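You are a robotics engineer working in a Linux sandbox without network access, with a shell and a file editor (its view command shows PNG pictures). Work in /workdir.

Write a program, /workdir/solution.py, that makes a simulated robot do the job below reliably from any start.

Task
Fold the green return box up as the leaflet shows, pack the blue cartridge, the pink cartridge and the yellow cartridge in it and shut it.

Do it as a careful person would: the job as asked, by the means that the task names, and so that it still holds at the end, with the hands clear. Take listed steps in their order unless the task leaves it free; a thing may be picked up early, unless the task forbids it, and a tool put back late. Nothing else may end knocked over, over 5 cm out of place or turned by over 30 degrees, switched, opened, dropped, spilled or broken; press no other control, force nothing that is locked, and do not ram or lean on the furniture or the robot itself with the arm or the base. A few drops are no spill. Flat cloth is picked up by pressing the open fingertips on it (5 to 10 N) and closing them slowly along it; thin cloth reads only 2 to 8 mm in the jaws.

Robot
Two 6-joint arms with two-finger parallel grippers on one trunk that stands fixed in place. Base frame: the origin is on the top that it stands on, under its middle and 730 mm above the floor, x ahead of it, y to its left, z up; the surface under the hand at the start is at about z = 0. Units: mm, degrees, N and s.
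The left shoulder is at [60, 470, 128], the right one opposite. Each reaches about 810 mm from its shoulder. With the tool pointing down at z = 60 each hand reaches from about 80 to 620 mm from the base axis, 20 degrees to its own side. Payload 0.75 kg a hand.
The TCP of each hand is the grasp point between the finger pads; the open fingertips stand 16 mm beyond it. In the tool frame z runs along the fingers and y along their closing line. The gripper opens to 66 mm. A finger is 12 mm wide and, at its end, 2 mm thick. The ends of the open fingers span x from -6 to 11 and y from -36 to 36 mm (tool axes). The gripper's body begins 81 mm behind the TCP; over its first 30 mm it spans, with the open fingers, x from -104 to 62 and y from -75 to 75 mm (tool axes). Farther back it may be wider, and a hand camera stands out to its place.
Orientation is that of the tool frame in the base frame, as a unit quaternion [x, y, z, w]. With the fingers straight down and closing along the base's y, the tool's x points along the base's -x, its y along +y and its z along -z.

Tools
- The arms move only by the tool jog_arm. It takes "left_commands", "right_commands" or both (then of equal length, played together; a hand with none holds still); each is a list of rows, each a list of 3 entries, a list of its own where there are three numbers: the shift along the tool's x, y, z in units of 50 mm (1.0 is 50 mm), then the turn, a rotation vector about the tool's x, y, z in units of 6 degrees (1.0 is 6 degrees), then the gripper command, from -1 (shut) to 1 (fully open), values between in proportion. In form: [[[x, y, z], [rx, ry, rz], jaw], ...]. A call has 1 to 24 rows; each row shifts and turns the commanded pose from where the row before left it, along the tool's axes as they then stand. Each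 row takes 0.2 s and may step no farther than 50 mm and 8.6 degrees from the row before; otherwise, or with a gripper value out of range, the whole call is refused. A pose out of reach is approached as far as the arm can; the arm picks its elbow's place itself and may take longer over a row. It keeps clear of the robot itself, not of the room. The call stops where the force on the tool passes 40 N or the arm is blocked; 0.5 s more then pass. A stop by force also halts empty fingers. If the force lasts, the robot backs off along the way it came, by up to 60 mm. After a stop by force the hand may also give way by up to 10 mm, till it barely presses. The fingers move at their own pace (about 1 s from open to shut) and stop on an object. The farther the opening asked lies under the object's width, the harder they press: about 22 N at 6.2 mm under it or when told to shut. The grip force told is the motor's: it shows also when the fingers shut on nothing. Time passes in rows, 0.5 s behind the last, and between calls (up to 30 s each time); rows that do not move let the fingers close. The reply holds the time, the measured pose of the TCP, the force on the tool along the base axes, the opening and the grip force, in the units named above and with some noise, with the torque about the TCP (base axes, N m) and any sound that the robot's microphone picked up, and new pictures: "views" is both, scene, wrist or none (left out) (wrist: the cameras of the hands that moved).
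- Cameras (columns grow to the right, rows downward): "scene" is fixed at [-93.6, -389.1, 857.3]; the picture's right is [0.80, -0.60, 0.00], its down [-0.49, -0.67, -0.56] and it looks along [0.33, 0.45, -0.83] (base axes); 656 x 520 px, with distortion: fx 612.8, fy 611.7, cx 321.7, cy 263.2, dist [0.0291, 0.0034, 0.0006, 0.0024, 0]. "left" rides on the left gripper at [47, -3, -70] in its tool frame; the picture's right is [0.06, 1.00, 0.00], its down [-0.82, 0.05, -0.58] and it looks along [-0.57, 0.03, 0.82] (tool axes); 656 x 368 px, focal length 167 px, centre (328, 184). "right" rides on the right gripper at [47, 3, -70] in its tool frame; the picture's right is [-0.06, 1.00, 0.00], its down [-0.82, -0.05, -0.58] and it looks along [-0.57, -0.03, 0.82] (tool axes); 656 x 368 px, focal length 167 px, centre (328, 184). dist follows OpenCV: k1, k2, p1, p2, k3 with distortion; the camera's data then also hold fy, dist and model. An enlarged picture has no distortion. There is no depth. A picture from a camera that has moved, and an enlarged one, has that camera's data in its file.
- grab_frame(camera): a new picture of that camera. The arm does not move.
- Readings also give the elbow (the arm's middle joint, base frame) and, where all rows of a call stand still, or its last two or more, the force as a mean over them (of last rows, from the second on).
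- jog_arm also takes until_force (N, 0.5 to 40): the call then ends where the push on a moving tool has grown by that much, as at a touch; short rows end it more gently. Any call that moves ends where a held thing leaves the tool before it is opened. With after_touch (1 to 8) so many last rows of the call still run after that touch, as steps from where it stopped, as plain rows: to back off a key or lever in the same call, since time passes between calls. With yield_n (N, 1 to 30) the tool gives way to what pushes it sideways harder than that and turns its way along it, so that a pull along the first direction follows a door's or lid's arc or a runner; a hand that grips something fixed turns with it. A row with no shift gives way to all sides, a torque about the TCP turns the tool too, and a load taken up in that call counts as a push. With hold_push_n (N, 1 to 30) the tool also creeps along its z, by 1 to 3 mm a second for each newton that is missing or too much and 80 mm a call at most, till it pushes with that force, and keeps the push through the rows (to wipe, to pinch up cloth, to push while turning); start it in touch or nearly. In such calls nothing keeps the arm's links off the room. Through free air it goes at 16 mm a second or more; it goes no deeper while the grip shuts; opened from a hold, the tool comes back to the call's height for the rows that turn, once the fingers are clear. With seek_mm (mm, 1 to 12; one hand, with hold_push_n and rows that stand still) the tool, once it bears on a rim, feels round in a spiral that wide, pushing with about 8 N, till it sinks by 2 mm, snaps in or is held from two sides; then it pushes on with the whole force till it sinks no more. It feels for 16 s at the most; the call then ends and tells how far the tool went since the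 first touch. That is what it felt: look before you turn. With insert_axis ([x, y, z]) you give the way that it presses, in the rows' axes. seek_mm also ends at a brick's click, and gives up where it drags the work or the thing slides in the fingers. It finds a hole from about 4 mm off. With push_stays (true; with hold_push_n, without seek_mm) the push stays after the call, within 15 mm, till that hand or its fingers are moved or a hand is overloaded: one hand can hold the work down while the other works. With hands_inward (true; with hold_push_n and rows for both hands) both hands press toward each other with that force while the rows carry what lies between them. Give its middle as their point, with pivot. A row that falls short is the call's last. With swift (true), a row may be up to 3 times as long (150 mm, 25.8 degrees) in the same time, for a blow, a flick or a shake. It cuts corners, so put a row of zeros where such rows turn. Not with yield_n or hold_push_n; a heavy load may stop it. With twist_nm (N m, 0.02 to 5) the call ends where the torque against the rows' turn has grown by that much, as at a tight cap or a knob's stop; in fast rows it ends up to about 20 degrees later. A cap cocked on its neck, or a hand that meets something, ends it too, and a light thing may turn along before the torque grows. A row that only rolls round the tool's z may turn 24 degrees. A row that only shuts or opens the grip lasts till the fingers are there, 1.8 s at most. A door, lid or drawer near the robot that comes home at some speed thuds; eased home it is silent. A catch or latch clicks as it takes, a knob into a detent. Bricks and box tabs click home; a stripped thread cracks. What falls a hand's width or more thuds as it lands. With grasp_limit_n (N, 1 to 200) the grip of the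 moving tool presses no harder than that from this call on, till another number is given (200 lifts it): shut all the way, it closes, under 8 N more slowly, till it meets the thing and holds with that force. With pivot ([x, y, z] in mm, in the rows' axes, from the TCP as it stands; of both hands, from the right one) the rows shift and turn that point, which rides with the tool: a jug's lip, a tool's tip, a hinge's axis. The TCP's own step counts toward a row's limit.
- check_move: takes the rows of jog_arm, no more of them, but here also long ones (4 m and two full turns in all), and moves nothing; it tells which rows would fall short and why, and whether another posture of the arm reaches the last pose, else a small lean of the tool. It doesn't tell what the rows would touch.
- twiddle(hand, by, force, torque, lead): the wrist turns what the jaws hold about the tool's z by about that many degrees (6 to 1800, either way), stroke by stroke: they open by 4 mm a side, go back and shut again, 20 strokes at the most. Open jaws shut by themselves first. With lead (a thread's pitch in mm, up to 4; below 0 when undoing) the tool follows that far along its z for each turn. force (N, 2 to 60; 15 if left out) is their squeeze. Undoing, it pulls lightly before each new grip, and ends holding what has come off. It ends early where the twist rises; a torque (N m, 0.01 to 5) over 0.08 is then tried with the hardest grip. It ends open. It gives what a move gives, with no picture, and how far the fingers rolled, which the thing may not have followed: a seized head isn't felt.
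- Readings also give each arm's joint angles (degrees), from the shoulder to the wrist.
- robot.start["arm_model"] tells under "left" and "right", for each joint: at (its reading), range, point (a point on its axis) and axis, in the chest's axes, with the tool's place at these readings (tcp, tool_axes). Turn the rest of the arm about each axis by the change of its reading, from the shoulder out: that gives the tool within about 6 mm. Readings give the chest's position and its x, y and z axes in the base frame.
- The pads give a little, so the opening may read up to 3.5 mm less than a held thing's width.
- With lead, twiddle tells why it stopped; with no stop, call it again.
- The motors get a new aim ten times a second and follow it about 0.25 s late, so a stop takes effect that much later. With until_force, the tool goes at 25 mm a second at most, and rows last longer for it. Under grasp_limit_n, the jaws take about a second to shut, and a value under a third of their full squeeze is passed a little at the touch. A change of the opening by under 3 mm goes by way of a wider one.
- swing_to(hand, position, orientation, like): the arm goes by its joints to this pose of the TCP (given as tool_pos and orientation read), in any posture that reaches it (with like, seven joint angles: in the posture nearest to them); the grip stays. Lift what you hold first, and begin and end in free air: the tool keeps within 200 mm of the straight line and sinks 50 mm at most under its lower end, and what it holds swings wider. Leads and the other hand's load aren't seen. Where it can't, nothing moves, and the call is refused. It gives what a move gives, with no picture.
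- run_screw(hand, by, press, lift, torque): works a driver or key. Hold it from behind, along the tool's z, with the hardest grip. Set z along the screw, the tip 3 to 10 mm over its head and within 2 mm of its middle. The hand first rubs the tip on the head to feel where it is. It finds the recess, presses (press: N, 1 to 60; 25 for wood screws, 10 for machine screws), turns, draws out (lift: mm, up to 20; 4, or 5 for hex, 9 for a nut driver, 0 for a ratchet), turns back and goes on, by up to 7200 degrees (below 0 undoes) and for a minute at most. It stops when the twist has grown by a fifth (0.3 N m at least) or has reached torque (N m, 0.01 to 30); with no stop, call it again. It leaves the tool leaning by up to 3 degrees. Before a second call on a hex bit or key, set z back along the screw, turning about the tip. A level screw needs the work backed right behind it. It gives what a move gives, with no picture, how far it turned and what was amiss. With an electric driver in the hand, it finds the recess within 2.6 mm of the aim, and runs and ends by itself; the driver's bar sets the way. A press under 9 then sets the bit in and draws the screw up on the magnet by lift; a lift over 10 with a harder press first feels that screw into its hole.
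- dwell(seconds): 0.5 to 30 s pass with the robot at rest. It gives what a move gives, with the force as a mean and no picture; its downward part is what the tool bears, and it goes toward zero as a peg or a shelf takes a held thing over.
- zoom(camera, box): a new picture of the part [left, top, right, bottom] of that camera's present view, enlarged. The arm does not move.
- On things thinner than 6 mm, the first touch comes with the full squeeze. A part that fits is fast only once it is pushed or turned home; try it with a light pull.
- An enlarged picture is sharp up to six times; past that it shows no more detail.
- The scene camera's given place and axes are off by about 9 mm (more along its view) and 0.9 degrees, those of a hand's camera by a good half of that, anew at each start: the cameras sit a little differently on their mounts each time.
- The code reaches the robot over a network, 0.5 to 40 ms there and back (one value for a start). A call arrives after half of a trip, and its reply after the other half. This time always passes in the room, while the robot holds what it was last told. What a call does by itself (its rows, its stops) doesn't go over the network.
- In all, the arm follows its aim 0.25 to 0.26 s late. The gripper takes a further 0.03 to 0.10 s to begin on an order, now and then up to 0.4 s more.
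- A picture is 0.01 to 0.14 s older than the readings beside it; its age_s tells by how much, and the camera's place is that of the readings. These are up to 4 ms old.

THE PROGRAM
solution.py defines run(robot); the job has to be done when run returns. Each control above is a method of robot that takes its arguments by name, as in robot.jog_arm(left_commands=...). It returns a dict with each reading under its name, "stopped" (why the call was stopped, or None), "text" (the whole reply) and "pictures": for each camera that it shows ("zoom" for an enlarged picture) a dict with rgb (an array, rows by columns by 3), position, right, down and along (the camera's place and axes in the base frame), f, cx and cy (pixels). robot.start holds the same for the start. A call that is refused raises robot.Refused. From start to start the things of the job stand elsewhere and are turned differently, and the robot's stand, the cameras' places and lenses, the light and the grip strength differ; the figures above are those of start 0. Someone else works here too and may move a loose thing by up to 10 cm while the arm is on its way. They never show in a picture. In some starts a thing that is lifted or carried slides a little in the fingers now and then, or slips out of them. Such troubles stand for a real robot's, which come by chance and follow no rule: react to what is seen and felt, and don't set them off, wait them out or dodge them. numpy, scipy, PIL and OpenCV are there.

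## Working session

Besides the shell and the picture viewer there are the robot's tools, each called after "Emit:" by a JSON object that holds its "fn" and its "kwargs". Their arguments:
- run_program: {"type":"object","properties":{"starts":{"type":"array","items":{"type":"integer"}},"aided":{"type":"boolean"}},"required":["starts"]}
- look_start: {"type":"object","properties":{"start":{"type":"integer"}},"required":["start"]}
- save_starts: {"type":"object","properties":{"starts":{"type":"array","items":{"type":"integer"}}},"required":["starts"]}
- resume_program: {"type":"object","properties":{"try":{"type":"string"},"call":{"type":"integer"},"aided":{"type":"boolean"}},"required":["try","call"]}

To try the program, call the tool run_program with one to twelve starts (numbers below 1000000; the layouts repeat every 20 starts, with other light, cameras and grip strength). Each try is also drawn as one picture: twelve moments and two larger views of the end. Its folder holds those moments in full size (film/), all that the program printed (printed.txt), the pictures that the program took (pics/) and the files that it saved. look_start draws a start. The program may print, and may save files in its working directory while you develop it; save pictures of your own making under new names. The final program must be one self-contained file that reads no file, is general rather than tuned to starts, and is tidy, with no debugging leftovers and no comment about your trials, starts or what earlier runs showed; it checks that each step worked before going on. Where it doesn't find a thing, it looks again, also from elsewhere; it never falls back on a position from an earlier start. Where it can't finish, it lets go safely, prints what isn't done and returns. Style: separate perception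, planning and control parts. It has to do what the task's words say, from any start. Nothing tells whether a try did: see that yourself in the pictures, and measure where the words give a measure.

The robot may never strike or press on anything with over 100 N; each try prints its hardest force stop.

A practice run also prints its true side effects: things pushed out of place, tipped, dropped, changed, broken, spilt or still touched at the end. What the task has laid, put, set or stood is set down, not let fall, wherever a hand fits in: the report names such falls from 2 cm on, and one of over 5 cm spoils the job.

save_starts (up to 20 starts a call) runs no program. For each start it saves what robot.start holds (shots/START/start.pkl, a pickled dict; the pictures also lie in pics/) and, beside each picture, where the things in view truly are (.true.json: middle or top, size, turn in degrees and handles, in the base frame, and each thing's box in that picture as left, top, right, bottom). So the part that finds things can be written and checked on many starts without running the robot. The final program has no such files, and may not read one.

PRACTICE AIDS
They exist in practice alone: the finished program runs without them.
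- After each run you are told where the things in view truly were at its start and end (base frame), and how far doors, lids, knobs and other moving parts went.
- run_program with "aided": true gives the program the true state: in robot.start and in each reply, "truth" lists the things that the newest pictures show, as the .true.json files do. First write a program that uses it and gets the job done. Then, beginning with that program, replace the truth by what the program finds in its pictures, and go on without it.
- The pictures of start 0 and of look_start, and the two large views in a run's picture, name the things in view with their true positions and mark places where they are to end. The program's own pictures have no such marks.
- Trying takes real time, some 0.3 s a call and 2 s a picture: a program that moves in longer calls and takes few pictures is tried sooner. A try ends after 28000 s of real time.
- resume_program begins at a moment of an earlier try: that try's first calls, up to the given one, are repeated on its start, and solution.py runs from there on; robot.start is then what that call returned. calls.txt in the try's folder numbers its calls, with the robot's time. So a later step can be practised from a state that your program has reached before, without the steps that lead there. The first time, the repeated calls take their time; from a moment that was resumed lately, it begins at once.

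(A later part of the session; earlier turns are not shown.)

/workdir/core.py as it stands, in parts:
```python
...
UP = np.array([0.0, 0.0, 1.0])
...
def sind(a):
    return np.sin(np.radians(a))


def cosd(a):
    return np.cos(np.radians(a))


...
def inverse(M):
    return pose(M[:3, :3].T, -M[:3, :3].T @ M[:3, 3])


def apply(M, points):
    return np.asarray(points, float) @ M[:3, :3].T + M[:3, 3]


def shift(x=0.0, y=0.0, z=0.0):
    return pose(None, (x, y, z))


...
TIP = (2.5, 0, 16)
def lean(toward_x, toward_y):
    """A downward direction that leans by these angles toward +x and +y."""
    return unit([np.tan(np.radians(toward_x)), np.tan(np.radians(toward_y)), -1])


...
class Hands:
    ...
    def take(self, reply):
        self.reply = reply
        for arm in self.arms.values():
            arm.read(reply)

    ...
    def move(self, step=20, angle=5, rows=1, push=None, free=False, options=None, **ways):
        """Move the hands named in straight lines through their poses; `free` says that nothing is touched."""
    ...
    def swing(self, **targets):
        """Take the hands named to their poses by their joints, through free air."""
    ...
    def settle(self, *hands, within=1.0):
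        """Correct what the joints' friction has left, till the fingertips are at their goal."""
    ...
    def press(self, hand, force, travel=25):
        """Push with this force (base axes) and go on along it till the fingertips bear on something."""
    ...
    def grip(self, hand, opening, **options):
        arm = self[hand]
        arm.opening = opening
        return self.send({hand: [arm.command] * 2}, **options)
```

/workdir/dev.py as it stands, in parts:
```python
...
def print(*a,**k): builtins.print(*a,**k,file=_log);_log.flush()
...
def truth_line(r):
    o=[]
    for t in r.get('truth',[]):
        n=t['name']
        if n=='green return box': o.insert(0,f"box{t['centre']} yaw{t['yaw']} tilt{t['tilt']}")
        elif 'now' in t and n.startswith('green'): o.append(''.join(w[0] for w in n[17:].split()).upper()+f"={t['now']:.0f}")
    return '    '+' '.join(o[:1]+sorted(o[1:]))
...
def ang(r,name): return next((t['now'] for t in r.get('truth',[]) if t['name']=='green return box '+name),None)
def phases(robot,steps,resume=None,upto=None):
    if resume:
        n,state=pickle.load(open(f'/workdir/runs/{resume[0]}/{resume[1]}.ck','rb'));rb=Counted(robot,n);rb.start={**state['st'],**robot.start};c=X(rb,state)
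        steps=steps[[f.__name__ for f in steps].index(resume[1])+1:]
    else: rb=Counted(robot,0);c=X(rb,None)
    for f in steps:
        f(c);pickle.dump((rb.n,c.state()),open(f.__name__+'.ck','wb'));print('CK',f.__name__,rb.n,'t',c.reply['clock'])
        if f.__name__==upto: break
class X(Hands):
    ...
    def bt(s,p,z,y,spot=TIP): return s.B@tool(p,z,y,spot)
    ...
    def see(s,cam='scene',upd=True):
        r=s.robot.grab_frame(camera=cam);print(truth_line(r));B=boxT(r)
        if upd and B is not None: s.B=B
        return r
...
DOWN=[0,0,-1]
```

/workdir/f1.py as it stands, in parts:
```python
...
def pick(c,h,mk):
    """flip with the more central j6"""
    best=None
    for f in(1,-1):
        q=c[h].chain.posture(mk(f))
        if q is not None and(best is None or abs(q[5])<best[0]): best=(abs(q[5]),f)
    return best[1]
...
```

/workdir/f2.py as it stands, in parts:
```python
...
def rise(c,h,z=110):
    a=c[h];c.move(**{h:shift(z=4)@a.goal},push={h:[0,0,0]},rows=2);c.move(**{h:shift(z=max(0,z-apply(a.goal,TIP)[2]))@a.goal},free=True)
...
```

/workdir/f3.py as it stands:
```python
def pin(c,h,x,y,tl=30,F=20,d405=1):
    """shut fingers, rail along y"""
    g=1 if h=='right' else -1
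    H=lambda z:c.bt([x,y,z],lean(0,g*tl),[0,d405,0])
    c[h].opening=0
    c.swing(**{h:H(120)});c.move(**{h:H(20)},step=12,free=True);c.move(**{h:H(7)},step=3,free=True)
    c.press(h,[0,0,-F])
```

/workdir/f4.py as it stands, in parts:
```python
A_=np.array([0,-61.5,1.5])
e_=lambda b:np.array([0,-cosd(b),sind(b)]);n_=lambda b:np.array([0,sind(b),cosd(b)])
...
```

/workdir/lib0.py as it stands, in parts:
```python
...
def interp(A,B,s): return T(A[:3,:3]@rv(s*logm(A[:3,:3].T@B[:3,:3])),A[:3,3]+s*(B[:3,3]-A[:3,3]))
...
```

Emit:
{"fn": "resume_program", "kwargs": {"try": "024_start13", "call": 22, "aided": true}}

```text
start 13: the program ran to its end; ended at 386 s after 193 calls; force stops 1, the hardest at 46 N; side effects: ink box is still touched; ink box front is still touched; picture: runs/039_start13/film.png
truly, at the start (base frame, mm): green return box middle [295.0, 174.0, 2.0], turned -7.0 degrees; blue cartridge middle [189.0, -112.0, 8.0], turned 153.0 degrees; green return box inside top [295.0, 176.0, 3.0], turned -7.0 degrees; pink cartridge middle [448.0, -62.0, 8.0], turned 85.0 degrees; yellow cartridge middle [424.0, -152.0, 8.0], turned 16.0 degrees; green return box right side middle [404.0, 160.0, 2.0], turned to -0.0 degrees (shut 90.0, open 0.0); green return box right front ear middle [393.0, 73.0, 2.0], turned to -0.0 degrees (shut 90.0, open 0.0); green return box right back ear middle [415.0, 247.0, 2.0], turned to 0.0 degrees (shut 90.0, open 0.0); green return box front wall middle [283.0, 84.0, 2.0], turned to -0.0 degrees (shut 90.0, open 0.0); green return box back wall middle [306.0, 264.0, 2.0], turned to -0.0 degrees (shut 90.0, open 0.0); green return box wall top middle [279.0, 52.0, 2.0], turned to -0.0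 degrees (shut 90.0, open 0.0); green return box inner wall middle [275.0, 20.0, 2.0], turned to -0.0 degrees (shut 90.0, open 0.0); green return box right lid wing middle [414.0, 340.0, 2.0], turned to 0.0 degrees (shut 90.0, open 0.0); green return box lid middle [316.0, 349.0, 2.0], turned to -0.0 degrees (shut 90.0, open 0.0); leaflet middle [598.0, 319.0, 133.0], turned -88.0 degrees; green return box left side middle [185.0, 187.0, 2.0], turned to -0.0 degrees (shut 90.0, open 0.0)
truly, at the end (base frame, mm): green return box middle [206.0, 71.0, 2.0], turned -4.0 degrees; blue cartridge middle [154.0, -188.0, 8.0], turned 174.0 degrees; green return box inside top [206.0, 72.0, 3.0], turned -4.0 degrees; pink cartridge middle [448.0, -62.0, 8.0], turned 85.0 degrees; yellow cartridge middle [424.0, -152.0, 8.0], turned 16.0 degrees; green return box inner wall middle [203.0, 37.0, 63.0], turned to 92.4 degrees (shut 90.0, open 0.0); green return box wall top middle [202.0, 8.0, 63.0], turned to 5.7 degrees (shut 90.0, open 0.0); green return box back wall middle [212.0, 161.0, 2.0], turned to 0.1 degrees (shut 90.0, open 0.0); green return box front wall middle [202.0, 8.0, 31.0], turned to 88.5 degrees (shut 90.0, open 0.0); green return box left back ear middle [156.0, 135.0, 32.0], turned to 84.3 degrees (shut 90.0, open 0.0); green return box right back ear middle [265.0, 127.0, 33.0], turned to 85.9 degrees (shut 90.0, open 0.0); green return box right front ear middle [257.0, 9.0, 33.0], turned to 89.4 degrees (shut 90.0, open 0.0); green return box left front ear middle [148.0, 16.0, 32.0], turned to 89.5 degrees (shut 90.0, open 0.0); green return box left side middle [123.0, 76.0, 31.0], turned to 87.1 degrees (shut 90.0, open 0.0); green return box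 right side middle [290.0, 65.0, 31.0], turned to 84.1 degrees (shut 90.0, open 0.0); green return box lid middle [218.0, 247.0, 2.0], turned to -0.1 degrees (shut 90.0, open 0.0)
truly, parts that move: green return box right side turns from 90 (shut) to 0 (open) degrees: -0 at the start, -0 to 146.2 on the way, 84.1 at the end; green return box right front ear turns from 90 (shut) to 0 (open) degrees: -0 at the start, -27 to 145.2 on the way, 89.4 at the end; green return box right back ear turns from 90 (shut) to 0 (open) degrees: 0 at the start, -26.9 to 147.1 on the way, 85.9 at the end; green return box front wall turns from 90 (shut) to 0 (open) degrees: -0 at the start, -0.2 to 88.5 on the way, 88.5 at the end; green return box back wall turns from 90 (shut) to 0 (open) degrees: -0 at the start, -0.7 to 0.7 on the way, 0.1 at the end; green return box wall top turns from 90 (shut) to 0 (open) degrees: -0 at the start, -0.6 to 16.6 on the way, 5.7 at the end; green return box inner wall turns from 90 (shut) to 0 (open) degrees: -0 at the start, -0 to 154.7 on the way, 92.4 at the end; green return box right lid wing turns from 90 (shut) to 0 (open) degrees: 0 at the start, 0 to 0.3 on the way, 0.3 at the end
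```

```bash
cd /workdir; ./last; ./lg | sed 's/ tilt0//g' | cut -c1-260
```

```text
/workdir/runs/039_start13
 box[202, 60, 2] yaw-4
pry right side f1 [78.9 1.5 8.1 144.3 1.6 1.4] k1 [78.5 1.8 4. 144.4 2.1 1.9] w57.2 F12 -> 42.4 w54.8 F14.8 [81.4 1. 5.4] rest 19.5 | box[201, 60, 2] yaw-4 RS=20
pry left side f-1 [-79.4 21.2 8.9 -144.7 21.4 2.2] k1 [-79.2 21.6 4.4 -145.1 22.4 2.7] w57.3 F12.2 -> 42 w55 F13.7 [-82.3 21.5 5.7] rest 19.3 | box[204, 58, 2] yaw-4 LS=19 RS=20
CK pried 55 t 84.2 | box[203, 58, 2] yaw-4 LS=19 RS=19
sweep 163 -22 box[204, 59, 2] yaw-4 LS=19 RBE=-11 RFE=-11 RS=141. rest 86 | box[204, 59, 2] yaw-4 LS=19 RBE=-11 RFE=-11 RS=86
sweep 163 -22 box[204, 60, 1] yaw-3 LBE=-20 LFE=-20 LS=145 RBE=-11 RFE=-11 RS=86. rest 88.8 | box[204, 60, 2] yaw-3 LBE=-21 LFE=-21 LS=89 RBE=-11 RFE=-11 RS=86
CK sides 97 t 160 | box[204, 60, 2] yaw-3 LBE=-21 LFE=-21 LS=89 RBE=-11 RFE=-11 RS=86 WT=1
right back ear w2.5 box[204, 61, 2] yaw-3 tilt1 BW=-1 FW=1 LBE=-21 LFE=-21 LS=89 RBE=146 RFE=-11 RS=86 WT=1 rest 86.2
left back ear w2.1 box[204, 61, 2] yaw-3 BW=-1 LBE=144 LFE=-21 LS=87 RBE=86 RFE=-11 RS=86 WT=1 rest 84.7 | box[205, 61, 2] yaw-3 LBE=85 LFE=-21 LS=87 RBE=86 RFE=-11 RS=86 WT=1 | box[205, 60, 2] yaw-3 LBE=85 LFE=-21 LS=87 RBE=86 RS=86
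right front ear w2.1 box[205, 60, 2] yaw-3 LBE=85 RBE=86 RFE=144 RS=86 WT=1 rest 85.1
 CUT stopped in row 2 (right hand): the force on the tool passed its limit at 46 N (the readings are from after the stop); the commanded pose is now the measured one []
left front ear w3.3 box[205, 62, 2] yaw-4 LBE=85 LFE=146 LS=90 RBE=86 RFE=85 WT=1 rest 85.7 | box[204, 63, 2] yaw-4 LBE=85 LFE=86 LS=90 RBE=86 RFE=85 RS=86 WT=1
CK ears 161 t 295.9
pry inner wall f-1 [-0.2 -122. 8.2 -0.1 -187.7 1.2] k1 [0.1 -122.1 3.6 0.1 -187.9 1.5] w54.5 F9.3 -> 38.9 w52.7 F14.2 [-0.1 -126.8 5.4] rest 17.5 | box[206, 70, 2] yaw-4 IW=18 LBE=84 LFE=86 LS=88 RBE=86 RFE=85 RS=85
CK iw 179 t 324.4 | box[205, 71, 2] yaw-4 IW=18 LBE=84 LFE=86 LS=88 RBE=86 RFE=85 RS=85
(2, 45) [-1.2 2.4 1. ] box[206, 71, 2] yaw-4 FW=1 IW=35 LBE=84 LFE=86 LS=88 RBE=86 RFE=85 RS=85 WT=9
(6, 72) [-2.9 2.1 1.4] box[206, 71, 2] yaw-4 FW=9 IW=52 LBE=84 LFE=86 LS=88 RBE=86 RFE=85 RS=85 WT=13
(48, 80) [-3.1 0.3 -2.3] box[206, 71, 2] yaw-4 FW=54 IW=57 LBE=84 LFE=86 LS=88 RBE=86 RFE=85 RS=85 WT=13
(22, 98) [-3.3 -1.2 -4.9] box[206, 71, 2] yaw-4 FW=31 IW=78 LBE=84 LFE=86 LS=88 RBE=86 RFE=85 RS=85 WT=11
(12, 130) [-3.5 0.4 -0.3] box[206, 71, 2] yaw-4 FW=19 IW=120 LBE=84 LFE=86 LS=88 RBE=86 RFE=85 RS=85 WT=11
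(10, 172) [-3.6 -1.8 -5.4] box[206, 71, 2] yaw-4 FW=15 IW=155 LBE=84 LFE=86 LS=88 RBE=86 RFE=85 RS=85 WT=15 | box[206, 71, 2] yaw-4 FW=21 IW=92 LBE=84 LFE=86 LS=88 RBE=86 RFE=85 RS=85 WT=6
CK creased 203 t 369.6
30 [0.9 1.5 0.9] box[206, 71, 2] yaw-4 FW=28 IW=92 LBE=84 LFE=86 LS=88 RBE=86 RFE=85 RS=85 WT=6
45 [0.9 2.7 0.2] box[206, 71, 2] yaw-4 FW=43 IW=92 LBE=84 LFE=86 LS=88 RBE=86 RFE=85 RS=85 WT=6
60 [-0.2 2.9 1.8] box[206, 71, 2] yaw-4 FW=58 IW=92 LBE=84 LFE=86 LS=87 RBE=86 RFE=85 RS=85 WT=6
75 [0. 1.9 1.4] box[206, 71, 2] yaw-4 FW=75 IW=92 LBE=84 LFE=88 LS=87 RBE=86 RFE=87 RS=84 WT=6
90 [-0.2 3.5 0.6] box[206, 71, 2] yaw-4 FW=88 IW=92 LBE=84 LFE=90 LS=87 RBE=86 RFE=89 RS=84 WT=6 | box[206, 71, 2] yaw-4 FW=88 IW=92 LBE=84 LFE=90 LS=87 RBE=86 RFE=89 RS=84 WT=6
CK raised 215 t 385.8
```

```bash
cd /workdir
cat > f5.py <<'E'
def brake(c,h,b1=112,a1=8,R=58.5,wait=8):
    a=c[h];g0=ang(c.reply,'inner wall');b0=45;op=40;a.opening=op
    def M(p,b,op,f): return c.bt(p,-e_(b),f*n_(b),(2.5,-f*op/2,16))
    E=lambda al,ga:A_+58.2*e_(al)+6.6*e_(al+ga/4)+57.2*e_(al+ga)-1.5*n_(al+ga)
    p0=E(0,g0)-e_(b0)*10-n_(b0)*4
    f=pick(c,h,lambda f:M(p0,b0,op,f));Y=np.array([0,1,0])
    c.swing(**{h:M(p0-Y*25+UP*70,b0,op,f)});c.move(**{h:M(p0-Y*25+UP*8,b0,op,f)},free=True);c.move(**{h:M(p0-Y*18,b0,op,f)},step=4,free=True);c.settle(h)
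    c.move(**{h:[M(p0,b0,op,f)]+[M(E(al,g0+12)-e_(b0)*12,b0,op,f) for al in np.linspace(0,24,5)]},step=6);print('up',a.miss,truth_line(c.reply))
    W=lambda al:A_+e_(al)*R-n_(al)*1.5
    c.move(**{h:M(W(27),b0,op,f)},step=6);print('in',a.miss,truth_line(c.reply))
    a.opening=0;c.move(**{h:M(W(27),b0,3,f)},rows=5);c.grip(h,0);print('shut',a.width,a.miss,truth_line(c.reply))
    P=lambda al,b:c.bt(A_+e_(al)*R,-e_(b),f*n_(b))
    g=(27,b0)
    for g1 in[(18,60),(12,80),(a1,100),(a1,b1)]:
        c.move(**{h:[P(*x) for x in np.linspace(g,g1,5)[1:]]});g=g1;print(g1,a.width,a.miss,truth_line(c.reply))
    c.take(c.robot.dwell(seconds=wait));c.see(upd=False)
    c.move(**{h:[P(*x) for x in np.linspace(g,(15,90),5)[1:]]});c.grip(h,24);c.move(**{h:c.bt(A_+e_(15)*R+UP*80,DOWN,f*n_(90))});c.see()
E
cat > e7.py <<'E'
def iw(c): pass
def held(c):
    c.swing(right=c.bt([0,-190,120],lean(0,10),[0,1,0]));pin(c,'left',0,38,40);c.see()
def braked(c): brake(c,'right')
def run(robot): phases(robot,[iw,held,braked],('039_start13','iw'))
E
./mk f1.py f2.py f3.py f4.py f5.py e7.py
```

```text
(no output)
```

Emit:
{"fn": "resume_program", "kwargs": {"try": "039_start13", "call": 179, "aided": true}}

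```text
start 13: the program ran to its end; ended at 374 s after 28 calls; force stops 1, the hardest at 46 N; side effects: ink box is still touched; picture: runs/040_start13/film.png
truly, at the start (base frame, mm): green return box middle [295.0, 174.0, 2.0], turned -7.0 degrees; blue cartridge middle [189.0, -112.0, 8.0], turned 153.0 degrees; green return box inside top [295.0, 176.0, 3.0], turned -7.0 degrees; pink cartridge middle [448.0, -62.0, 8.0], turned 85.0 degrees; yellow cartridge middle [424.0, -152.0, 8.0], turned 16.0 degrees; green return box right side middle [404.0, 160.0, 2.0], turned to -0.0 degrees (shut 90.0, open 0.0); green return box right front ear middle [393.0, 73.0, 2.0], turned to -0.0 degrees (shut 90.0, open 0.0); green return box right back ear middle [415.0, 247.0, 2.0], turned to 0.0 degrees (shut 90.0, open 0.0); green return box front wall middle [283.0, 84.0, 2.0], turned to -0.0 degrees (shut 90.0, open 0.0); green return box back wall middle [306.0, 264.0, 2.0], turned to -0.0 degrees (shut 90.0, open 0.0); green return box wall top middle [279.0, 52.0, 2.0], turned to -0.0 degrees (shut 90.0, open 0.0); green return box inner wall middle [275.0, 20.0, 2.0], turned to -0.0 degrees (shut 90.0, open 0.0); green return box right lid wing middle [414.0, 340.0, 2.0], turned to 0.0 degrees (shut 90.0, open 0.0); green return box lid middle [316.0, 349.0, 2.0], turned to -0.0 degrees (shut 90.0, open 0.0); leaflet middle [598.0, 319.0, 133.0], turned -88.0 degrees; green return box left side middle [185.0, 187.0, 2.0], turned to -0.0 degrees (shut 90.0, open 0.0)
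truly, at the end (base frame, mm): green return box middle [205.0, 70.0, 2.0], turned -4.0 degrees; blue cartridge middle [154.0, -188.0, 8.0], turned 174.0 degrees; green return box inside top [205.0, 72.0, 3.0], turned -4.0 degrees; pink cartridge middle [448.0, -62.0, 8.0], turned 85.0 degrees; yellow cartridge middle [424.0, -152.0, 8.0], turned 16.0 degrees; green return box back wall middle [212.0, 160.0, 2.0], turned to 0.1 degrees (shut 90.0, open 0.0); green return box left back ear middle [156.0, 135.0, 32.0], turned to 84.3 degrees (shut 90.0, open 0.0); green return box right back ear middle [264.0, 126.0, 33.0], turned to 85.9 degrees (shut 90.0, open 0.0); green return box inner wall middle [196.0, -53.0, 50.0], turned to 14.9 degrees (shut 90.0, open 0.0); green return box wall top middle [196.0, -49.0, 19.0], turned to 55.7 degrees (shut 90.0, open 0.0); green return box left side middle [123.0, 76.0, 31.0], turned to 87.9 degrees (shut 90.0, open 0.0); green return box right side middle [289.0, 64.0, 31.0], turned to 84.6 degrees (shut 90.0, open 0.0); green return box front wall middle [198.0, -20.0, 9.0], turned to 13.9 degrees (shut 90.0, open 0.0); green return box right front ear middle [255.0, 5.0, 33.0], turned to 85.0 degrees (shut 90.0, open 0.0); green return box left front ear middle [147.0, 14.0, 32.0], turned to 85.6 degrees (shut 90.0, open 0.0); green return box lid middle [218.0, 246.0, 2.0], turned to -0.1 degrees (shut 90.0, open 0.0)
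truly, parts that move: green return box right side turns from 90 (shut) to 0 (open) degrees: -0 at the start, -0 to 146.2 on the way, 84.6 at the end; green return box right front ear turns from 90 (shut) to 0 (open) degrees: -0 at the start, -27 to 145.2 on the way, 85 at the end; green return box right back ear turns from 90 (shut) to 0 (open) degrees: 0 at the start, -26.9 to 147.1 on the way, 85.9 at the end; green return box front wall turns from 90 (shut) to 0 (open) degrees: -0 at the start, -0.2 to 32.4 on the way, 13.9 at the end; green return box back wall turns from 90 (shut) to 0 (open) degrees: -0 at the start, -0.7 to 0.7 on the way, 0.1 at the end; green return box wall top turns from 90 (shut) to 0 (open) degrees: -0 at the start, -0.6 to 96 on the way, 55.7 at the end; green return box inner wall turns from 90 (shut) to 0 (open) degrees: -0 at the start, -0 to 39.7 on the way, 14.9 at the end; green return box right lid wing turns from 90 (shut) to 0 (open) degrees: 0 at the start, 0 to 0.3 on the way, 0.3 at the end
```

```bash
cd /workdir && cat > lg <<'E'
#!/bin/bash
cat $(/workdir/last $1)/log.txt | sed 's/ [A-Z]*=-\?0\b//g; s/\.0\b//g; s/  */ /g; s/\[ /[/g; s/ [LR]BE=8[3-7]//g; s/ tilt0//g' | sed ':a;N;$!ba;s/\n box/ | box/g' | cut -c1-300
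E
./last; ./lg
```

```text
/workdir/runs/040_start13
 box[205, 71, 2] yaw-4 IW=18 LFE=86 LS=88 RFE=85 RS=85
CK held 186 t 336
up [-2.4 -0.3 0.7] box[206, 70, 2] yaw-4 FW=21 IW=29 LFE=86 LS=88 RFE=85 RS=85 WT=8
in [-4.6 3.7 1.8] box[206, 70, 2] yaw-4 FW=24 IW=19 LFE=86 LS=88 RFE=85 RS=85 WT=3
shut 2.3 [-4. -3.7 -5. ] box[205, 70, 2] yaw-4 FW=32 IW=9 LFE=86 LS=88 RFE=85 RS=85 WT=10
(18, 60) 3.4 [-3.4 -3.3 -7.9] box[205, 70, 2] yaw-4 FW=27 IW=10 LFE=86 LS=88 RFE=85 RS=85 WT=28
(12, 80) 3.6 [-3.3 -0.6 -4.8] box[205, 70, 2] yaw-4 FW=16 IW=9 LFE=86 LS=88 RFE=85 RS=85 WT=61
(8, 100) 2.6 [-3.1 0.4 -5.4] box[205, 70, 2] yaw-4 FW=11 IW=8 LFE=86 LS=88 RFE=85 RS=85 WT=87
(8, 112) 2.3 [-3.1 0.6 -6. ] box[205, 70, 2] yaw-4 FW=11 IW=9 LFE=86 LS=88 RFE=85 RS=85 WT=96 | box[205, 70, 2] yaw-4 FW=11 IW=9 LFE=86 LS=88 RFE=85 RS=85 WT=96 | box[205, 70, 2] yaw-4 FW=14 IW=15 LFE=86 LS=88 RFE=85 RS=85 WT=56
CK braked 207 t 374.1
```

```bash
cd /workdir
cat >> f5.py <<'E'
def lift(c,h,t=38):
    a=c[h];a.opening=66;f=1 if (inverse(c.B)@a.goal)[1,1]>0 else -1
    a0=ang(c.reply,'front wall')
    def N(al,out=0,up=0):
        d=np.array([0,-out,up]);s=np.interp(al,[15,45],[9,12])
        if al<50: return c.bt(A_+e_(al)*60-n_(al)*1.5+d,lean(0,t),[0,f,0],(2.5,-f*(33+s*.07),16-s))
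        return c.bt(A_+e_(al)*48-n_(al)*1.5+d,lean(0,t),[0,f,0],(2.5,-f*33,16))
    c.move(**{h:[N(a0,16,100),N(a0,16,8)]},free=True);c.move(**{h:N(a0,14)},step=4,free=True);c.settle(h);g=a0
    for g1 in(30,45,60,75,90):
        c.move(**{h:[N(x) for x in np.linspace(g,g1,5)]},step=4);g=g1;print(g1,a.miss,truth_line(c.reply))
    c.see(upd=False)
def cup(c,h,rows,rad=45):
    a=c[h];f=1 if (inverse(c.B)@a.goal)[1,1]>0 else -1
    for de,r in rows:
        Po=np.array([0,-63,r]);Pi=np.array([0,-55+rad*sind(de)+1.5*cosd(de)*-1*(de>90),61+rad*cosd(de)+1.5*sind(de)]);d=Pi-Po;op=min(66,np.linalg.norm(d))
        a.opening=op;c.move(**{h:c.bt(Po,np.cross([-1,0,0],d),f*d,(2.5,-f*op/2,16))},step=4,rows=3);print(de,r,round(op),a.width,c.reply[h+'_grasp_force'],a.miss,truth_line(c.reply))
E
cat > e7.py <<'E'
def braked(c): pass
def raised(c): lift(c,'right')
def cupped(c):
    h='right';cup(c,h,[(75,46),(90,40),(105,35)])
    rise(c,'left',40);c.move(left=shift(y=70,z=60)@c['left'].goal);c.see()
    cup(c,h,[(120,30),(135,26),(150,22),(160,19),(170,17),(180,16)]);c.grip(h,0);print(c[h].width);c.see();c.grip(h,30);rise(c,h);c.see()
def run(robot): phases(robot,[braked,raised,cupped],('040_start13','braked'))
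E
./mk f1.py f2.py f3.py f4.py f5.py e7.py
```

```text
(no output)
```

Emit:
{"fn": "resume_program", "kwargs": {"try": "040_start13", "call": 207, "aided": true}}

```text
start 13: the program ran to its end; ended at 411 s after 31 calls; force stops 0; side effects: ink box front is still touched; ink box roll is still touched; ink box inner is still touched; picture: runs/041_start13/film.png
truly, at the start (base frame, mm): green return box middle [295.0, 174.0, 2.0], turned -7.0 degrees; blue cartridge middle [189.0, -112.0, 8.0], turned 153.0 degrees; green return box inside top [295.0, 176.0, 3.0], turned -7.0 degrees; pink cartridge middle [448.0, -62.0, 8.0], turned 85.0 degrees; yellow cartridge middle [424.0, -152.0, 8.0], turned 16.0 degrees; green return box right side middle [404.0, 160.0, 2.0], turned to -0.0 degrees (shut 90.0, open 0.0); green return box right front ear middle [393.0, 73.0, 2.0], turned to -0.0 degrees (shut 90.0, open 0.0); green return box right back ear middle [415.0, 247.0, 2.0], turned to 0.0 degrees (shut 90.0, open 0.0); green return box front wall middle [283.0, 84.0, 2.0], turned to -0.0 degrees (shut 90.0, open 0.0); green return box back wall middle [306.0, 264.0, 2.0], turned to -0.0 degrees (shut 90.0, open 0.0); green return box wall top middle [279.0, 52.0, 2.0], turned to -0.0 degrees (shut 90.0, open 0.0); green return box inner wall middle [275.0, 20.0, 2.0], turned to -0.0 degrees (shut 90.0, open 0.0); green return box right lid wing middle [414.0, 340.0, 2.0], turned to 0.0 degrees (shut 90.0, open 0.0); green return box lid middle [316.0, 349.0, 2.0], turned to -0.0 degrees (shut 90.0, open 0.0); leaflet middle [598.0, 319.0, 133.0], turned -88.0 degrees; green return box left side middle [185.0, 187.0, 2.0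], turned to -0.0 degrees (shut 90.0, open 0.0)
truly, at the end (base frame, mm): green return box middle [211.0, 95.0, 58.0], turned -5.0 degrees; blue cartridge middle [154.0, -188.0, 8.0], turned 174.0 degrees; green return box inside top [211.0, 97.0, 59.0], turned -5.0 degrees; pink cartridge middle [448.0, -62.0, 8.0], turned 85.0 degrees; yellow cartridge middle [424.0, -152.0, 8.0], turned 16.0 degrees; green return box inner wall middle [207.0, 40.0, 129.0], turned to 106.1 degrees (shut 90.0, open 0.0); green return box wall top middle [205.0, 12.0, 128.0], turned to 12.5 degrees (shut 90.0, open 0.0); green return box front wall middle [205.0, 24.0, 98.0], turned to 53.6 degrees (shut 90.0, open 0.0); green return box right front ear middle [259.0, 39.0, 99.0], turned to 87.0 degrees (shut 90.0, open 0.0); green return box left back ear middle [165.0, 166.0, 73.0], turned to 84.2 degrees (shut 90.0, open 0.0); green return box left front ear middle [155.0, 48.0, 100.0], turned to 87.3 degrees (shut 90.0, open 0.0); green return box back wall middle [219.0, 184.0, 38.0], turned to 1.0 degrees (shut 90.0, open 0.0); green return box right back ear middle [269.0, 156.0, 73.0], turned to 85.7 degrees (shut 90.0, open 0.0); green return box right side middle [294.0, 95.0, 86.0], turned to 89.3 degrees (shut 90.0, open 0.0); green return box left side middle [131.0, 109.0, 87.0], turned to 89.8 degrees (shut 90.0, open 0.0); green return box lid middle [226.0, 267.0, 22.0], turned to 1.0 degrees (shut 90.0, open 0.0)
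truly, parts that move: green return box right side turns from 90 (shut) to 0 (open) degrees: -0 at the start, -0 to 90 on the way, 89.3 at the end; green return box right front ear turns from 90 (shut) to 0 (open) degrees: -0 at the start, -0 to 89 on the way, 87 at the end; green return box right back ear turns from 90 (shut) to 0 (open) degrees: 0 at the start, 0 to 90.1 on the way, 85.7 at the end; green return box front wall turns from 90 (shut) to 0 (open) degrees: -0 at the start, -0.1 to 86.4 on the way, 53.6 at the end; green return box back wall turns from 90 (shut) to 0 (open) degrees: -0 at the start, -1.2 to 1 on the way, 1 at the end; green return box wall top turns from 90 (shut) to 0 (open) degrees: -0 at the start, -0.4 to 96 on the way, 12.5 at the end; green return box inner wall turns from 90 (shut) to 0 (open) degrees: -0 at the start, -0 to 106.1 on the way, 106.1 at the end; green return box right lid wing turns from 90 (shut) to 0 (open) degrees: 0 at the start, 0 to 0 on the way, 0 at the end
```

```bash
cd /workdir; ./last; ./lg
```

```text
/workdir/runs/041_start13
30 [1.2 2.6 0.6] box[205, 70, 2] yaw-4 FW=27 IW=15 LFE=86 LS=88 RFE=85 RS=85 WT=56
45 [0.4 3.8 1.4] box[205, 70, 2] yaw-4 FW=41 IW=15 LFE=86 LS=88 RFE=85 RS=85 WT=56
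60 [0.1 4. 1.8] box[205, 70, 2] yaw-4 FW=54 IW=15 LFE=86 LS=88 RFE=85 RS=85 WT=56
75 [-0.1 4.5 1.3] box[205, 70, 2] yaw-4 FW=69 IW=15 LFE=87 LS=87 RFE=86 RS=84 WT=56
90 [-0.5 5.8 0. ] box[205, 70, 2] yaw-4 FW=82 IW=24 LFE=89 LS=87 RFE=88 RS=84 WT=36 | box[205, 70, 2] yaw-4 FW=82 IW=24 LFE=89 LS=87 RFE=88 RS=84 WT=36
CK raised 219 t 391.1
75 46 59 64.5 26.8 [-0.6 4. -5.1] box[205, 70, 1] yaw-4 FW=82 IW=29 LFE=89 LS=87 RFE=88 RS=84 WT=40
90 40 58 64.6 25.9 [-0.9 0.9 -11.9] box[205, 70, 1] yaw-4 FW=85 IW=29 LFE=89 LS=87 RFE=89 RS=84 WT=42
105 35 54 63.9 30.3 [-1.3 -1.9 -17.1] box[205, 70, 1] yaw-4 FW=86 IW=31 LFE=89 LS=87 RFE=89 RS=84 WT=45 | box[208, 96, 2] yaw-4 FW=59 IW=55 LFE=86 LS=86 RFE=83 RS=83 WT=52
120 30 49 55.5 26.3 [-6.7 -2.2 -14.6] box[216, 119, 2] yaw-5 FW=63 IW=92 LFE=86 LS=86 RFE=85 RS=83 WT=18
135 26 41 54 28.6 [-7.3 -8. -20.8] box[216, 119, 2] yaw-5 FW=67 IW=103 LFE=86 LS=86 RFE=88 RS=84 WT=7
150 22 32 53.7 28.4 [-6.9 -9.1 -22.9] box[216, 119, 3] yaw-5 tilt1 BW=-1 FW=65 IW=105 LFE=88 LS=89 RFE=88 RS=89 WT=12
160 19 25 53.7 27.7 [-7.4 -11.6 -25.8] box[216, 119, 4] yaw-5 tilt2 BW=-1 FW=65 IW=106 LFE=88 LS=90 RFE=88 RS=90 WT=13
170 17 17 53.7 27.9 [-7.1 -12.8 -28. ] box[215, 116, 4] yaw-5 tilt2 BW=-1 FW=65 IW=106 LFE=88 LS=90 RFE=88 RS=90 WT=13
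180 16 10 53.7 27.9 [-5.8 -10.8 -28.9] box[214, 110, 3] yaw-5 tilt1 BW=-1 FW=65 IW=106 LFE=88 LS=90 RFE=88 RS=90 WT=13
53.7 | box[214, 110, 3] yaw-5 tilt1 BW=-1 FW=65 IW=106 LFE=88 LS=90 RFE=88 RS=90 WT=13 | box[211, 95, 58] yaw-5 tilt13 BW=1 FW=54 IW=106 L=1 LFE=87 LS=90 RFE=87 RS=89 WT=12
CK cupped 238 t 411.3
```

```bash
cd /workdir && cat >> f5.py <<'E'
def cup0(c,h):
    a=c[h];f=1 if (inverse(c.B)@a.goal)[1,1]>0 else -1
    M=lambda p,t,op:c.bt(np.array(p,float),lean(0,t),[0,f,0],(2.5,-f*op/2,16))
    O=lambda al,r:A_+e_(al)*r-n_(al)*1.5
    a.opening=44
    c.move(**{h:[M([0,-175,110],30,44),M([0,-175,30],56,44)]},free=True);c.move(**{h:M([0,-160,14],56,44)},step=4,free=True);c.settle(h)
    for p,t,op in[([0,-135,14],56,44),([0,-112,17],56,44),(O(40,50),56,44),(O(60,48),46,48),(O(75,46),36,52),(O(92,44),22,55)]:
        a.opening=op;c.move(**{h:M(p,t,op)},step=4,angle=3);print(p,a.width,a.miss,truth_line(c.reply))
    c.see(upd=False)
E
cat > e7.py <<'E'
def braked(c): pass
def raised(c): cup0(c,'right')
def cupped(c):
    h='right';cup(c,h,[(105,35)],42)
    rise(c,'left',40);c.move(left=shift(y=70,z=60)@c['left'].goal);c.see()
    cup(c,h,[(120,30),(135,26),(150,22),(160,19),(170,17),(180,16)]);c.grip(h,0);print(c[h].width);c.see();c.grip(h,30);rise(c,h);c.see()
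def run(robot): phases(robot,[braked,raised,cupped],('040_start13','braked'))
E
./mk f1.py f2.py f3.py f4.py f5.py e7.py
```

```text
(no output)
```

Emit:
{"fn": "resume_program", "kwargs": {"try": "040_start13", "call": 207, "aided": true}}

```text
start 13: the program ran to its end; ended at 408 s after 26 calls; force stops 0; side effects: none; picture: runs/042_start13/film.png
truly, at the start (base frame, mm): green return box middle [295.0, 174.0, 2.0], turned -7.0 degrees; blue cartridge middle [189.0, -112.0, 8.0], turned 153.0 degrees; green return box inside top [295.0, 176.0, 3.0], turned -7.0 degrees; pink cartridge middle [448.0, -62.0, 8.0], turned 85.0 degrees; yellow cartridge middle [424.0, -152.0, 8.0], turned 16.0 degrees; green return box right side middle [404.0, 160.0, 2.0], turned to -0.0 degrees (shut 90.0, open 0.0); green return box right front ear middle [393.0, 73.0, 2.0], turned to -0.0 degrees (shut 90.0, open 0.0); green return box right back ear middle [415.0, 247.0, 2.0], turned to 0.0 degrees (shut 90.0, open 0.0); green return box front wall middle [283.0, 84.0, 2.0], turned to -0.0 degrees (shut 90.0, open 0.0); green return box back wall middle [306.0, 264.0, 2.0], turned to -0.0 degrees (shut 90.0, open 0.0); green return box wall top middle [279.0, 52.0, 2.0], turned to -0.0 degrees (shut 90.0, open 0.0); green return box inner wall middle [275.0, 20.0, 2.0], turned to -0.0 degrees (shut 90.0, open 0.0); green return box right lid wing middle [414.0, 340.0, 2.0], turned to 0.0 degrees (shut 90.0, open 0.0); green return box lid middle [316.0, 349.0, 2.0], turned to -0.0 degrees (shut 90.0, open 0.0); leaflet middle [598.0, 319.0, 133.0], turned -88.0 degrees; green return box left side middle [185.0, 187.0, 2.0], turned to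 -0.0 degrees (shut 90.0, open 0.0)
truly, at the end (base frame, mm): green return box middle [202.0, 57.0, 57.0], turned -4.0 degrees; blue cartridge middle [154.0, -188.0, 8.0], turned 174.0 degrees; green return box inside top [202.0, 59.0, 58.0], turned -4.0 degrees; pink cartridge middle [448.0, -62.0, 8.0], turned 85.0 degrees; yellow cartridge middle [424.0, -152.0, 8.0], turned 16.0 degrees; green return box wall top middle [198.0, 8.0, 130.0], turned to 71.9 degrees (shut 90.0, open 0.0); green return box inner wall middle [200.0, 34.0, 113.0], turned to 50.3 degrees (shut 90.0, open 0.0); green return box front wall middle [198.0, 1.0, 101.0], turned to 82.8 degrees (shut 90.0, open 0.0); green return box right front ear middle [251.0, 4.0, 100.0], turned to 89.0 degrees (shut 90.0, open 0.0); green return box left front ear middle [146.0, 11.0, 100.0], turned to 89.2 degrees (shut 90.0, open 0.0); green return box back wall middle [207.0, 145.0, 36.0], turned to 2.2 degrees (shut 90.0, open 0.0); green return box right back ear middle [258.0, 120.0, 70.0], turned to 85.2 degrees (shut 90.0, open 0.0); green return box left back ear middle [154.0, 127.0, 70.0], turned to 83.7 degrees (shut 90.0, open 0.0); green return box right side middle [284.0, 59.0, 85.0], turned to 89.5 degrees (shut 90.0, open 0.0); green return box lid middle [213.0, 229.0, 20.0], turned to 2.1 degrees (shut 90.0, open 0.0); green return box left side middle [121.0, 70.0, 85.0], turned to 89.8 degrees (shut 90.0, open 0.0)
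truly, parts that move: green return box right side turns from 90 (shut) to 0 (open) degrees: -0 at the start, -0 to 90 on the way, 89.5 at the end; green return box right front ear turns from 90 (shut) to 0 (open) degrees: -0 at the start, -0 to 97.5 on the way, 89 at the end; green return box right back ear turns from 90 (shut) to 0 (open) degrees: 0 at the start, 0 to 85.9 on the way, 85.2 at the end; green return box front wall turns from 90 (shut) to 0 (open) degrees: -0 at the start, -0 to 90.7 on the way, 82.8 at the end; green return box back wall turns from 90 (shut) to 0 (open) degrees: -0 at the start, -0.1 to 2.2 on the way, 2.2 at the end; green return box wall top turns from 90 (shut) to 0 (open) degrees: -0 at the start, -0 to 97 on the way, 71.9 at the end; green return box inner wall turns from 90 (shut) to 0 (open) degrees: -0 at the start, -0 to 78.1 on the way, 50.3 at the end; green return box right lid wing turns from 90 (shut) to 0 (open) degrees: 0 at the start, 0 to 0 on the way, 0 at the end
```

```bash
cd /workdir; ./last; ./lg
```

```text
/workdir/runs/042_start13
[0, -135, 14] 44.7 [-0.1 0.8 -0.6] box[205, 70, 2] yaw-4 FW=14 IW=22 LFE=86 LS=88 RFE=85 RS=85 WT=71
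[0, -112, 17] 44.6 [-0.5 1.9 -0.1] box[205, 70, 2] yaw-4 FW=27 IW=26 LFE=86 LS=88 RFE=85 RS=85 WT=88
[0. -100.8 32.5] 44.6 [-1.4 2.4 1.8] box[205, 70, 2] yaw-4 FW=34 IW=26 LFE=86 LS=88 RFE=85 RS=85 WT=80
[0. -86.8 42.3] 48.8 [-2.2 0.6 -2.2] box[205, 70, 2] yaw-4 tilt1 BW=1 FW=58 IW=23 LFE=86 LS=88 RFE=85 RS=85 WT=69
[0. -74.9 45.5] 52.2 [-3.4 0.9 -2.1] box[205, 70, 2] yaw-4 FW=74 IW=22 LFE=88 LS=87 RFE=87 RS=84 WT=64
[0. -61.5 45.5] 56 [-3.4 1.1 -4. ] box[205, 70, 2] yaw-4 FW=90 IW=21 LFE=92 LS=87 RFE=96 RS=84 WT=61 | box[205, 70, 2] yaw-4 FW=90 IW=21 LFE=92 LS=87 RFE=96 RS=84 WT=61
CK raised 216 t 388.9
105 35 52 52.6 1.5 [-4.6 -0.6 -8.2] box[205, 70, 1] yaw-4 FW=91 IW=27 LFE=99 LS=87 RFE=98 RS=86 WT=67 | box[206, 73, 2] yaw-4 FW=90 IW=28 LFE=93 LS=87 RFE=97 RS=86 WT=69
120 30 49 49.2 0.6 [-4.2 -2.4 -7.2] box[206, 77, 2] yaw-4 FW=90 IW=30 LFE=93 LS=88 RFE=93 RS=88 WT=82
135 26 41 41.6 0.9 [-4.5 -4.5 -8. ] box[206, 80, 2] yaw-4 FW=88 IW=32 LFE=90 LS=90 RFE=90 RS=90 WT=95
150 22 32 31.6 1.5 [-4.6 -6.5 -9.8] box[206, 81, 2] yaw-4 FW=89 IW=44 LFE=90 LS=90 RFE=90 RS=90 WT=97
160 19 25 28 2.5 [-3.6 -4.4 -5.8] box[205, 77, 2] yaw-4 FW=89 IW=56 LFE=90 LS=90 RFE=90 RS=90 WT=96
170 17 17 20 18.5 [-3.4 -7.1 -7.3] box[205, 79, 2] yaw-4 FW=89 IW=70 LFE=90 LS=90 RFE=90 RS=90 WT=92
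180 16 10 18.5 25.6 [-2.2 -7. -9.1] box[204, 76, 2] yaw-4 FW=89 IW=78 LFE=90 LS=90 RFE=90 RS=90 WT=87
18.4 | box[204, 76, 2] yaw-4 FW=89 IW=78 LFE=90 LS=90 RFE=90 RS=90 WT=87 | box[202, 56, 59] yaw-4 tilt15 BW=2 FW=84 IW=52 L=2 LFE=89 LS=90 RFE=89 RS=90 WT=73
CK cupped 233 t 407.8
```

```bash
cd /workdir && cat > e7.py <<'E'
def raised(c): pass
def cupped(c):
    h='right';cup(c,h,[(105,35)],42)
    rise(c,'left',40);c.move(left=shift(y=70,z=60)@c['left'].goal);c.see()
    cup(c,h,[(120,30),(135,26),(150,22),(160,19)]);c.see()
def sq(c):
    h='right';a=c[h];f=1 if (inverse(c.B)@a.goal)[1,1]>0 else -1
    M=lambda z,t,op:c.bt(np.array([0,-63,z]),lean(0,t),[0,f,0],(2.5,-f*op/2,16))
    L=lambda s:print(s,a.width,c.reply[h+'_grasp_force'],a.miss,apply(inverse(c.B)@a.actual,TIP),truth_line(c.reply))
    c.move(right=M(8,0,28),step=3);c.settle(h);L('low')
    a.opening=0;c.move(right=M(10,0,14),rows=4);c.grip(h,0);L('shut')
    for z,t in[(14,0),(20,0),(28,0),(28,8),(10,0)]:
        c.move(right=M(z,t,10),rows=3);L((z,t))
    c.see();c.grip(h,60);c.see();rise(c,h);c.see()
def run(robot): phases(robot,[raised,cupped,sq],('042_start13','raised'))
E
./mk f1.py f2.py f3.py f4.py f5.py e7.py
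```

```text
(no output)
```

Emit:
{"fn": "resume_program", "kwargs": {"try": "042_start13", "call": 216, "aided": true}}

```text
start 13: the program ran to its end; ended at 418 s after 28 calls; force stops 0; side effects: none; picture: runs/043_start13/film.png
truly, at the start (base frame, mm): green return box middle [295.0, 174.0, 2.0], turned -7.0 degrees; blue cartridge middle [189.0, -112.0, 8.0], turned 153.0 degrees; green return box inside top [295.0, 176.0, 3.0], turned -7.0 degrees; pink cartridge middle [448.0, -62.0, 8.0], turned 85.0 degrees; yellow cartridge middle [424.0, -152.0, 8.0], turned 16.0 degrees; green return box right side middle [404.0, 160.0, 2.0], turned to -0.0 degrees (shut 90.0, open 0.0); green return box right front ear middle [393.0, 73.0, 2.0], turned to -0.0 degrees (shut 90.0, open 0.0); green return box right back ear middle [415.0, 247.0, 2.0], turned to 0.0 degrees (shut 90.0, open 0.0); green return box front wall middle [283.0, 84.0, 2.0], turned to -0.0 degrees (shut 90.0, open 0.0); green return box back wall middle [306.0, 264.0, 2.0], turned to -0.0 degrees (shut 90.0, open 0.0); green return box wall top middle [279.0, 52.0, 2.0], turned to -0.0 degrees (shut 90.0, open 0.0); green return box inner wall middle [275.0, 20.0, 2.0], turned to -0.0 degrees (shut 90.0, open 0.0); green return box right lid wing middle [414.0, 340.0, 2.0], turned to 0.0 degrees (shut 90.0, open 0.0); green return box lid middle [316.0, 349.0, 2.0], turned to -0.0 degrees (shut 90.0, open 0.0); leaflet middle [598.0, 319.0, 133.0], turned -88.0 degrees; green return box left side middle [185.0, 187.0, 2.0], turned to -0.0 degrees (shut 90.0, open 0.0)
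truly, at the end (base frame, mm): green return box middle [198.0, 79.0, 2.0], turned -3.0 degrees; blue cartridge middle [154.0, -188.0, 8.0], turned 174.0 degrees; green return box inside top [198.0, 81.0, 3.0], turned -3.0 degrees; pink cartridge middle [448.0, -62.0, 8.0], turned 85.0 degrees; yellow cartridge middle [424.0, -152.0, 8.0], turned 16.0 degrees; green return box wall top middle [194.0, 21.0, 60.0], turned to 76.0 degrees (shut 90.0, open 0.0); green return box inner wall middle [195.0, 24.0, 33.0], turned to 103.1 degrees (shut 90.0, open 0.0); green return box front wall middle [194.0, 17.0, 31.0], turned to 89.7 degrees (shut 90.0, open 0.0); green return box right front ear middle [247.0, 18.0, 31.0], turned to 89.6 degrees (shut 90.0, open 0.0); green return box right back ear middle [253.0, 137.0, 31.0], turned to 85.0 degrees (shut 90.0, open 0.0); green return box left front ear middle [142.0, 24.0, 31.0], turned to 89.6 degrees (shut 90.0, open 0.0); green return box left back ear middle [149.0, 143.0, 31.0], turned to 83.5 degrees (shut 90.0, open 0.0); green return box back wall middle [203.0, 170.0, 2.0], turned to -0.1 degrees (shut 90.0, open 0.0); green return box right side middle [279.0, 75.0, 31.0], turned to 89.6 degrees (shut 90.0, open 0.0); green return box lid middle [207.0, 255.0, 2.0], turned to 0.1 degrees (shut 90.0, open 0.0); green return box left side middle [116.0, 84.0, 31.0], turned to 89.9 degrees (shut 90.0, open 0.0)
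truly, parts that move: green return box right side turns from 90 (shut) to 0 (open) degrees: -0 at the start, -0 to 90 on the way, 89.6 at the end; green return box right front ear turns from 90 (shut) to 0 (open) degrees: -0 at the start, -0 to 97.5 on the way, 89.6 at the end; green return box right back ear turns from 90 (shut) to 0 (open) degrees: 0 at the start, 0 to 85.9 on the way, 85 at the end; green return box front wall turns from 90 (shut) to 0 (open) degrees: -0 at the start, -0 to 90.7 on the way, 89.7 at the end; green return box back wall turns from 90 (shut) to 0 (open) degrees: -0 at the start, -0.9 to 0.7 on the way, -0.1 at the end; green return box wall top turns from 90 (shut) to 0 (open) degrees: -0 at the start, -0 to 96.5 on the way, 76 at the end; green return box inner wall turns from 90 (shut) to 0 (open) degrees: -0 at the start, -0 to 109.8 on the way, 103.1 at the end; green return box right lid wing turns from 90 (shut) to 0 (open) degrees: 0 at the start, 0 to 0 on the way, 0 at the end
```

```bash
cd /workdir; ./last; ./lg
```

```text
/workdir/runs/043_start13
105 35 52 52.8 1.5 [-4.7 -0.5 -8.3] box[205, 70, 1] yaw-4 FW=91 IW=27 LFE=99 LS=87 RFE=98 RS=86 WT=67 | box[206, 74, 2] yaw-4 FW=90 IW=28 LFE=92 LS=87 RFE=96 RS=86 WT=68
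120 30 49 49.2 0.2 [-4.3 -2.3 -7.2] box[206, 77, 2] yaw-4 FW=90 IW=30 LFE=93 LS=88 RFE=94 RS=88 WT=81
135 26 41 40.8 0.1 [-4.3 -5.3 -8.4] box[206, 81, 2] yaw-4 FW=88 IW=31 LFE=90 LS=90 RFE=90 RS=90 WT=95
150 22 32 31.7 1.7 [-3.8 -5.8 -9.6] box[206, 81, 2] yaw-4 FW=89 IW=45 LFE=90 LS=90 RFE=90 RS=90 WT=96
160 19 25 28.1 1.8 [-2.9 -4.8 -6.9] box[205, 78, 2] yaw-4 FW=89 IW=56 LFE=90 LS=90 RFE=90 RS=90 WT=96 | box[205, 78, 2] yaw-4 FW=89 IW=55 LFE=90 LS=90 RFE=90 RS=90 WT=96
CK cupped 226 t 399.3
low 26 9.1 [-1.4 -1.1 -2.2] [1.3 -47.8 10.1] box[203, 81, 2] yaw-4 FW=89 IW=66 LFE=90 LS=90 RFE=90 RS=90 WT=95
shut 8 28.3 [1.3 -1.8 -0.6] [-1.5 -54.3 10.6] box[200, 83, 2] yaw-4 tilt1 BW=-1 FW=90 IW=110 LFE=90 LS=90 RFE=90 RS=90 WT=71
(14, 0) 8 28 [2.1 -0. 3.4] [-2.1 -58.1 10.6] box[199, 79, 2] yaw-3 BW=-1 FW=90 IW=109 LFE=90 LS=90 RFE=90 RS=90 WT=71
(20, 0) 8 28.5 [2.7 1.1 4.7] [-2.6 -59.3 15.3] box[198, 78, 6] yaw-3 BW=-1 FW=90 IW=109 LFE=90 LS=90 RFE=90 RS=90 WT=71
(28, 0) 8 28.2 [3.1 2. 8. ] [-2.9 -60.2 20. ] box[198, 77, 10] yaw-3 tilt1 BW=-1 FW=90 IW=109 LFE=90 LS=90 RFE=90 RS=90 WT=71
(28, 8) 8 27.4 [5.8 0.5 7.8] [-5.7 -59. 20.9] box[195, 79, 20] yaw-3 tilt7 BW=-1 FW=90 IW=109 LFE=90 LS=90 RFE=90 RS=90 WT=71
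(10, 0) 8 28.4 [3.2 -0.4 -0.5] [-3.3 -57.8 10.5] box[198, 80, 2] yaw-3 FW=90 IW=109 LFE=90 LS=90 RFE=90 RS=90 WT=71 | box[198, 80, 2] yaw-3 FW=90 IW=109 LFE=90 LS=90 RFE=90 RS=90 WT=71 | box[198, 79, 2] yaw-3 FW=90 IW=103 LFE=90 LS=90 RFE=90 RS=90 WT=76 | box[198, 79, 2] yaw-3 FW=90 IW=103 LFE=90 LS
CK sq 244 t 417.8
```

```bash
cd /workdir
cat > e7.py <<'E'
def sq(c): pass
def top(c):
    h='right';a=c[h];a.opening=0
    M=lambda z:c.bt(np.array([0,-56,z]),DOWN,[1,0,0])
    c.swing(right=M(110));c.move(right=M(72),step=8,free=True);c.settle(h)
    for F in(5,12,20,28):
        c.press(h,[0,0,-F]);print(F,apply(inverse(c.B)@a.actual,TIP),a.force,truth_line(c.reply))
    print(c.reply['text'])
    rise(c,h);c.see()
    print(c.reply['truth'])
def run(robot): phases(robot,[sq,top],('043_start13','sq'))
E
./mk f1.py f2.py f3.py f4.py f5.py e7.py
```

```text
(no output)
```

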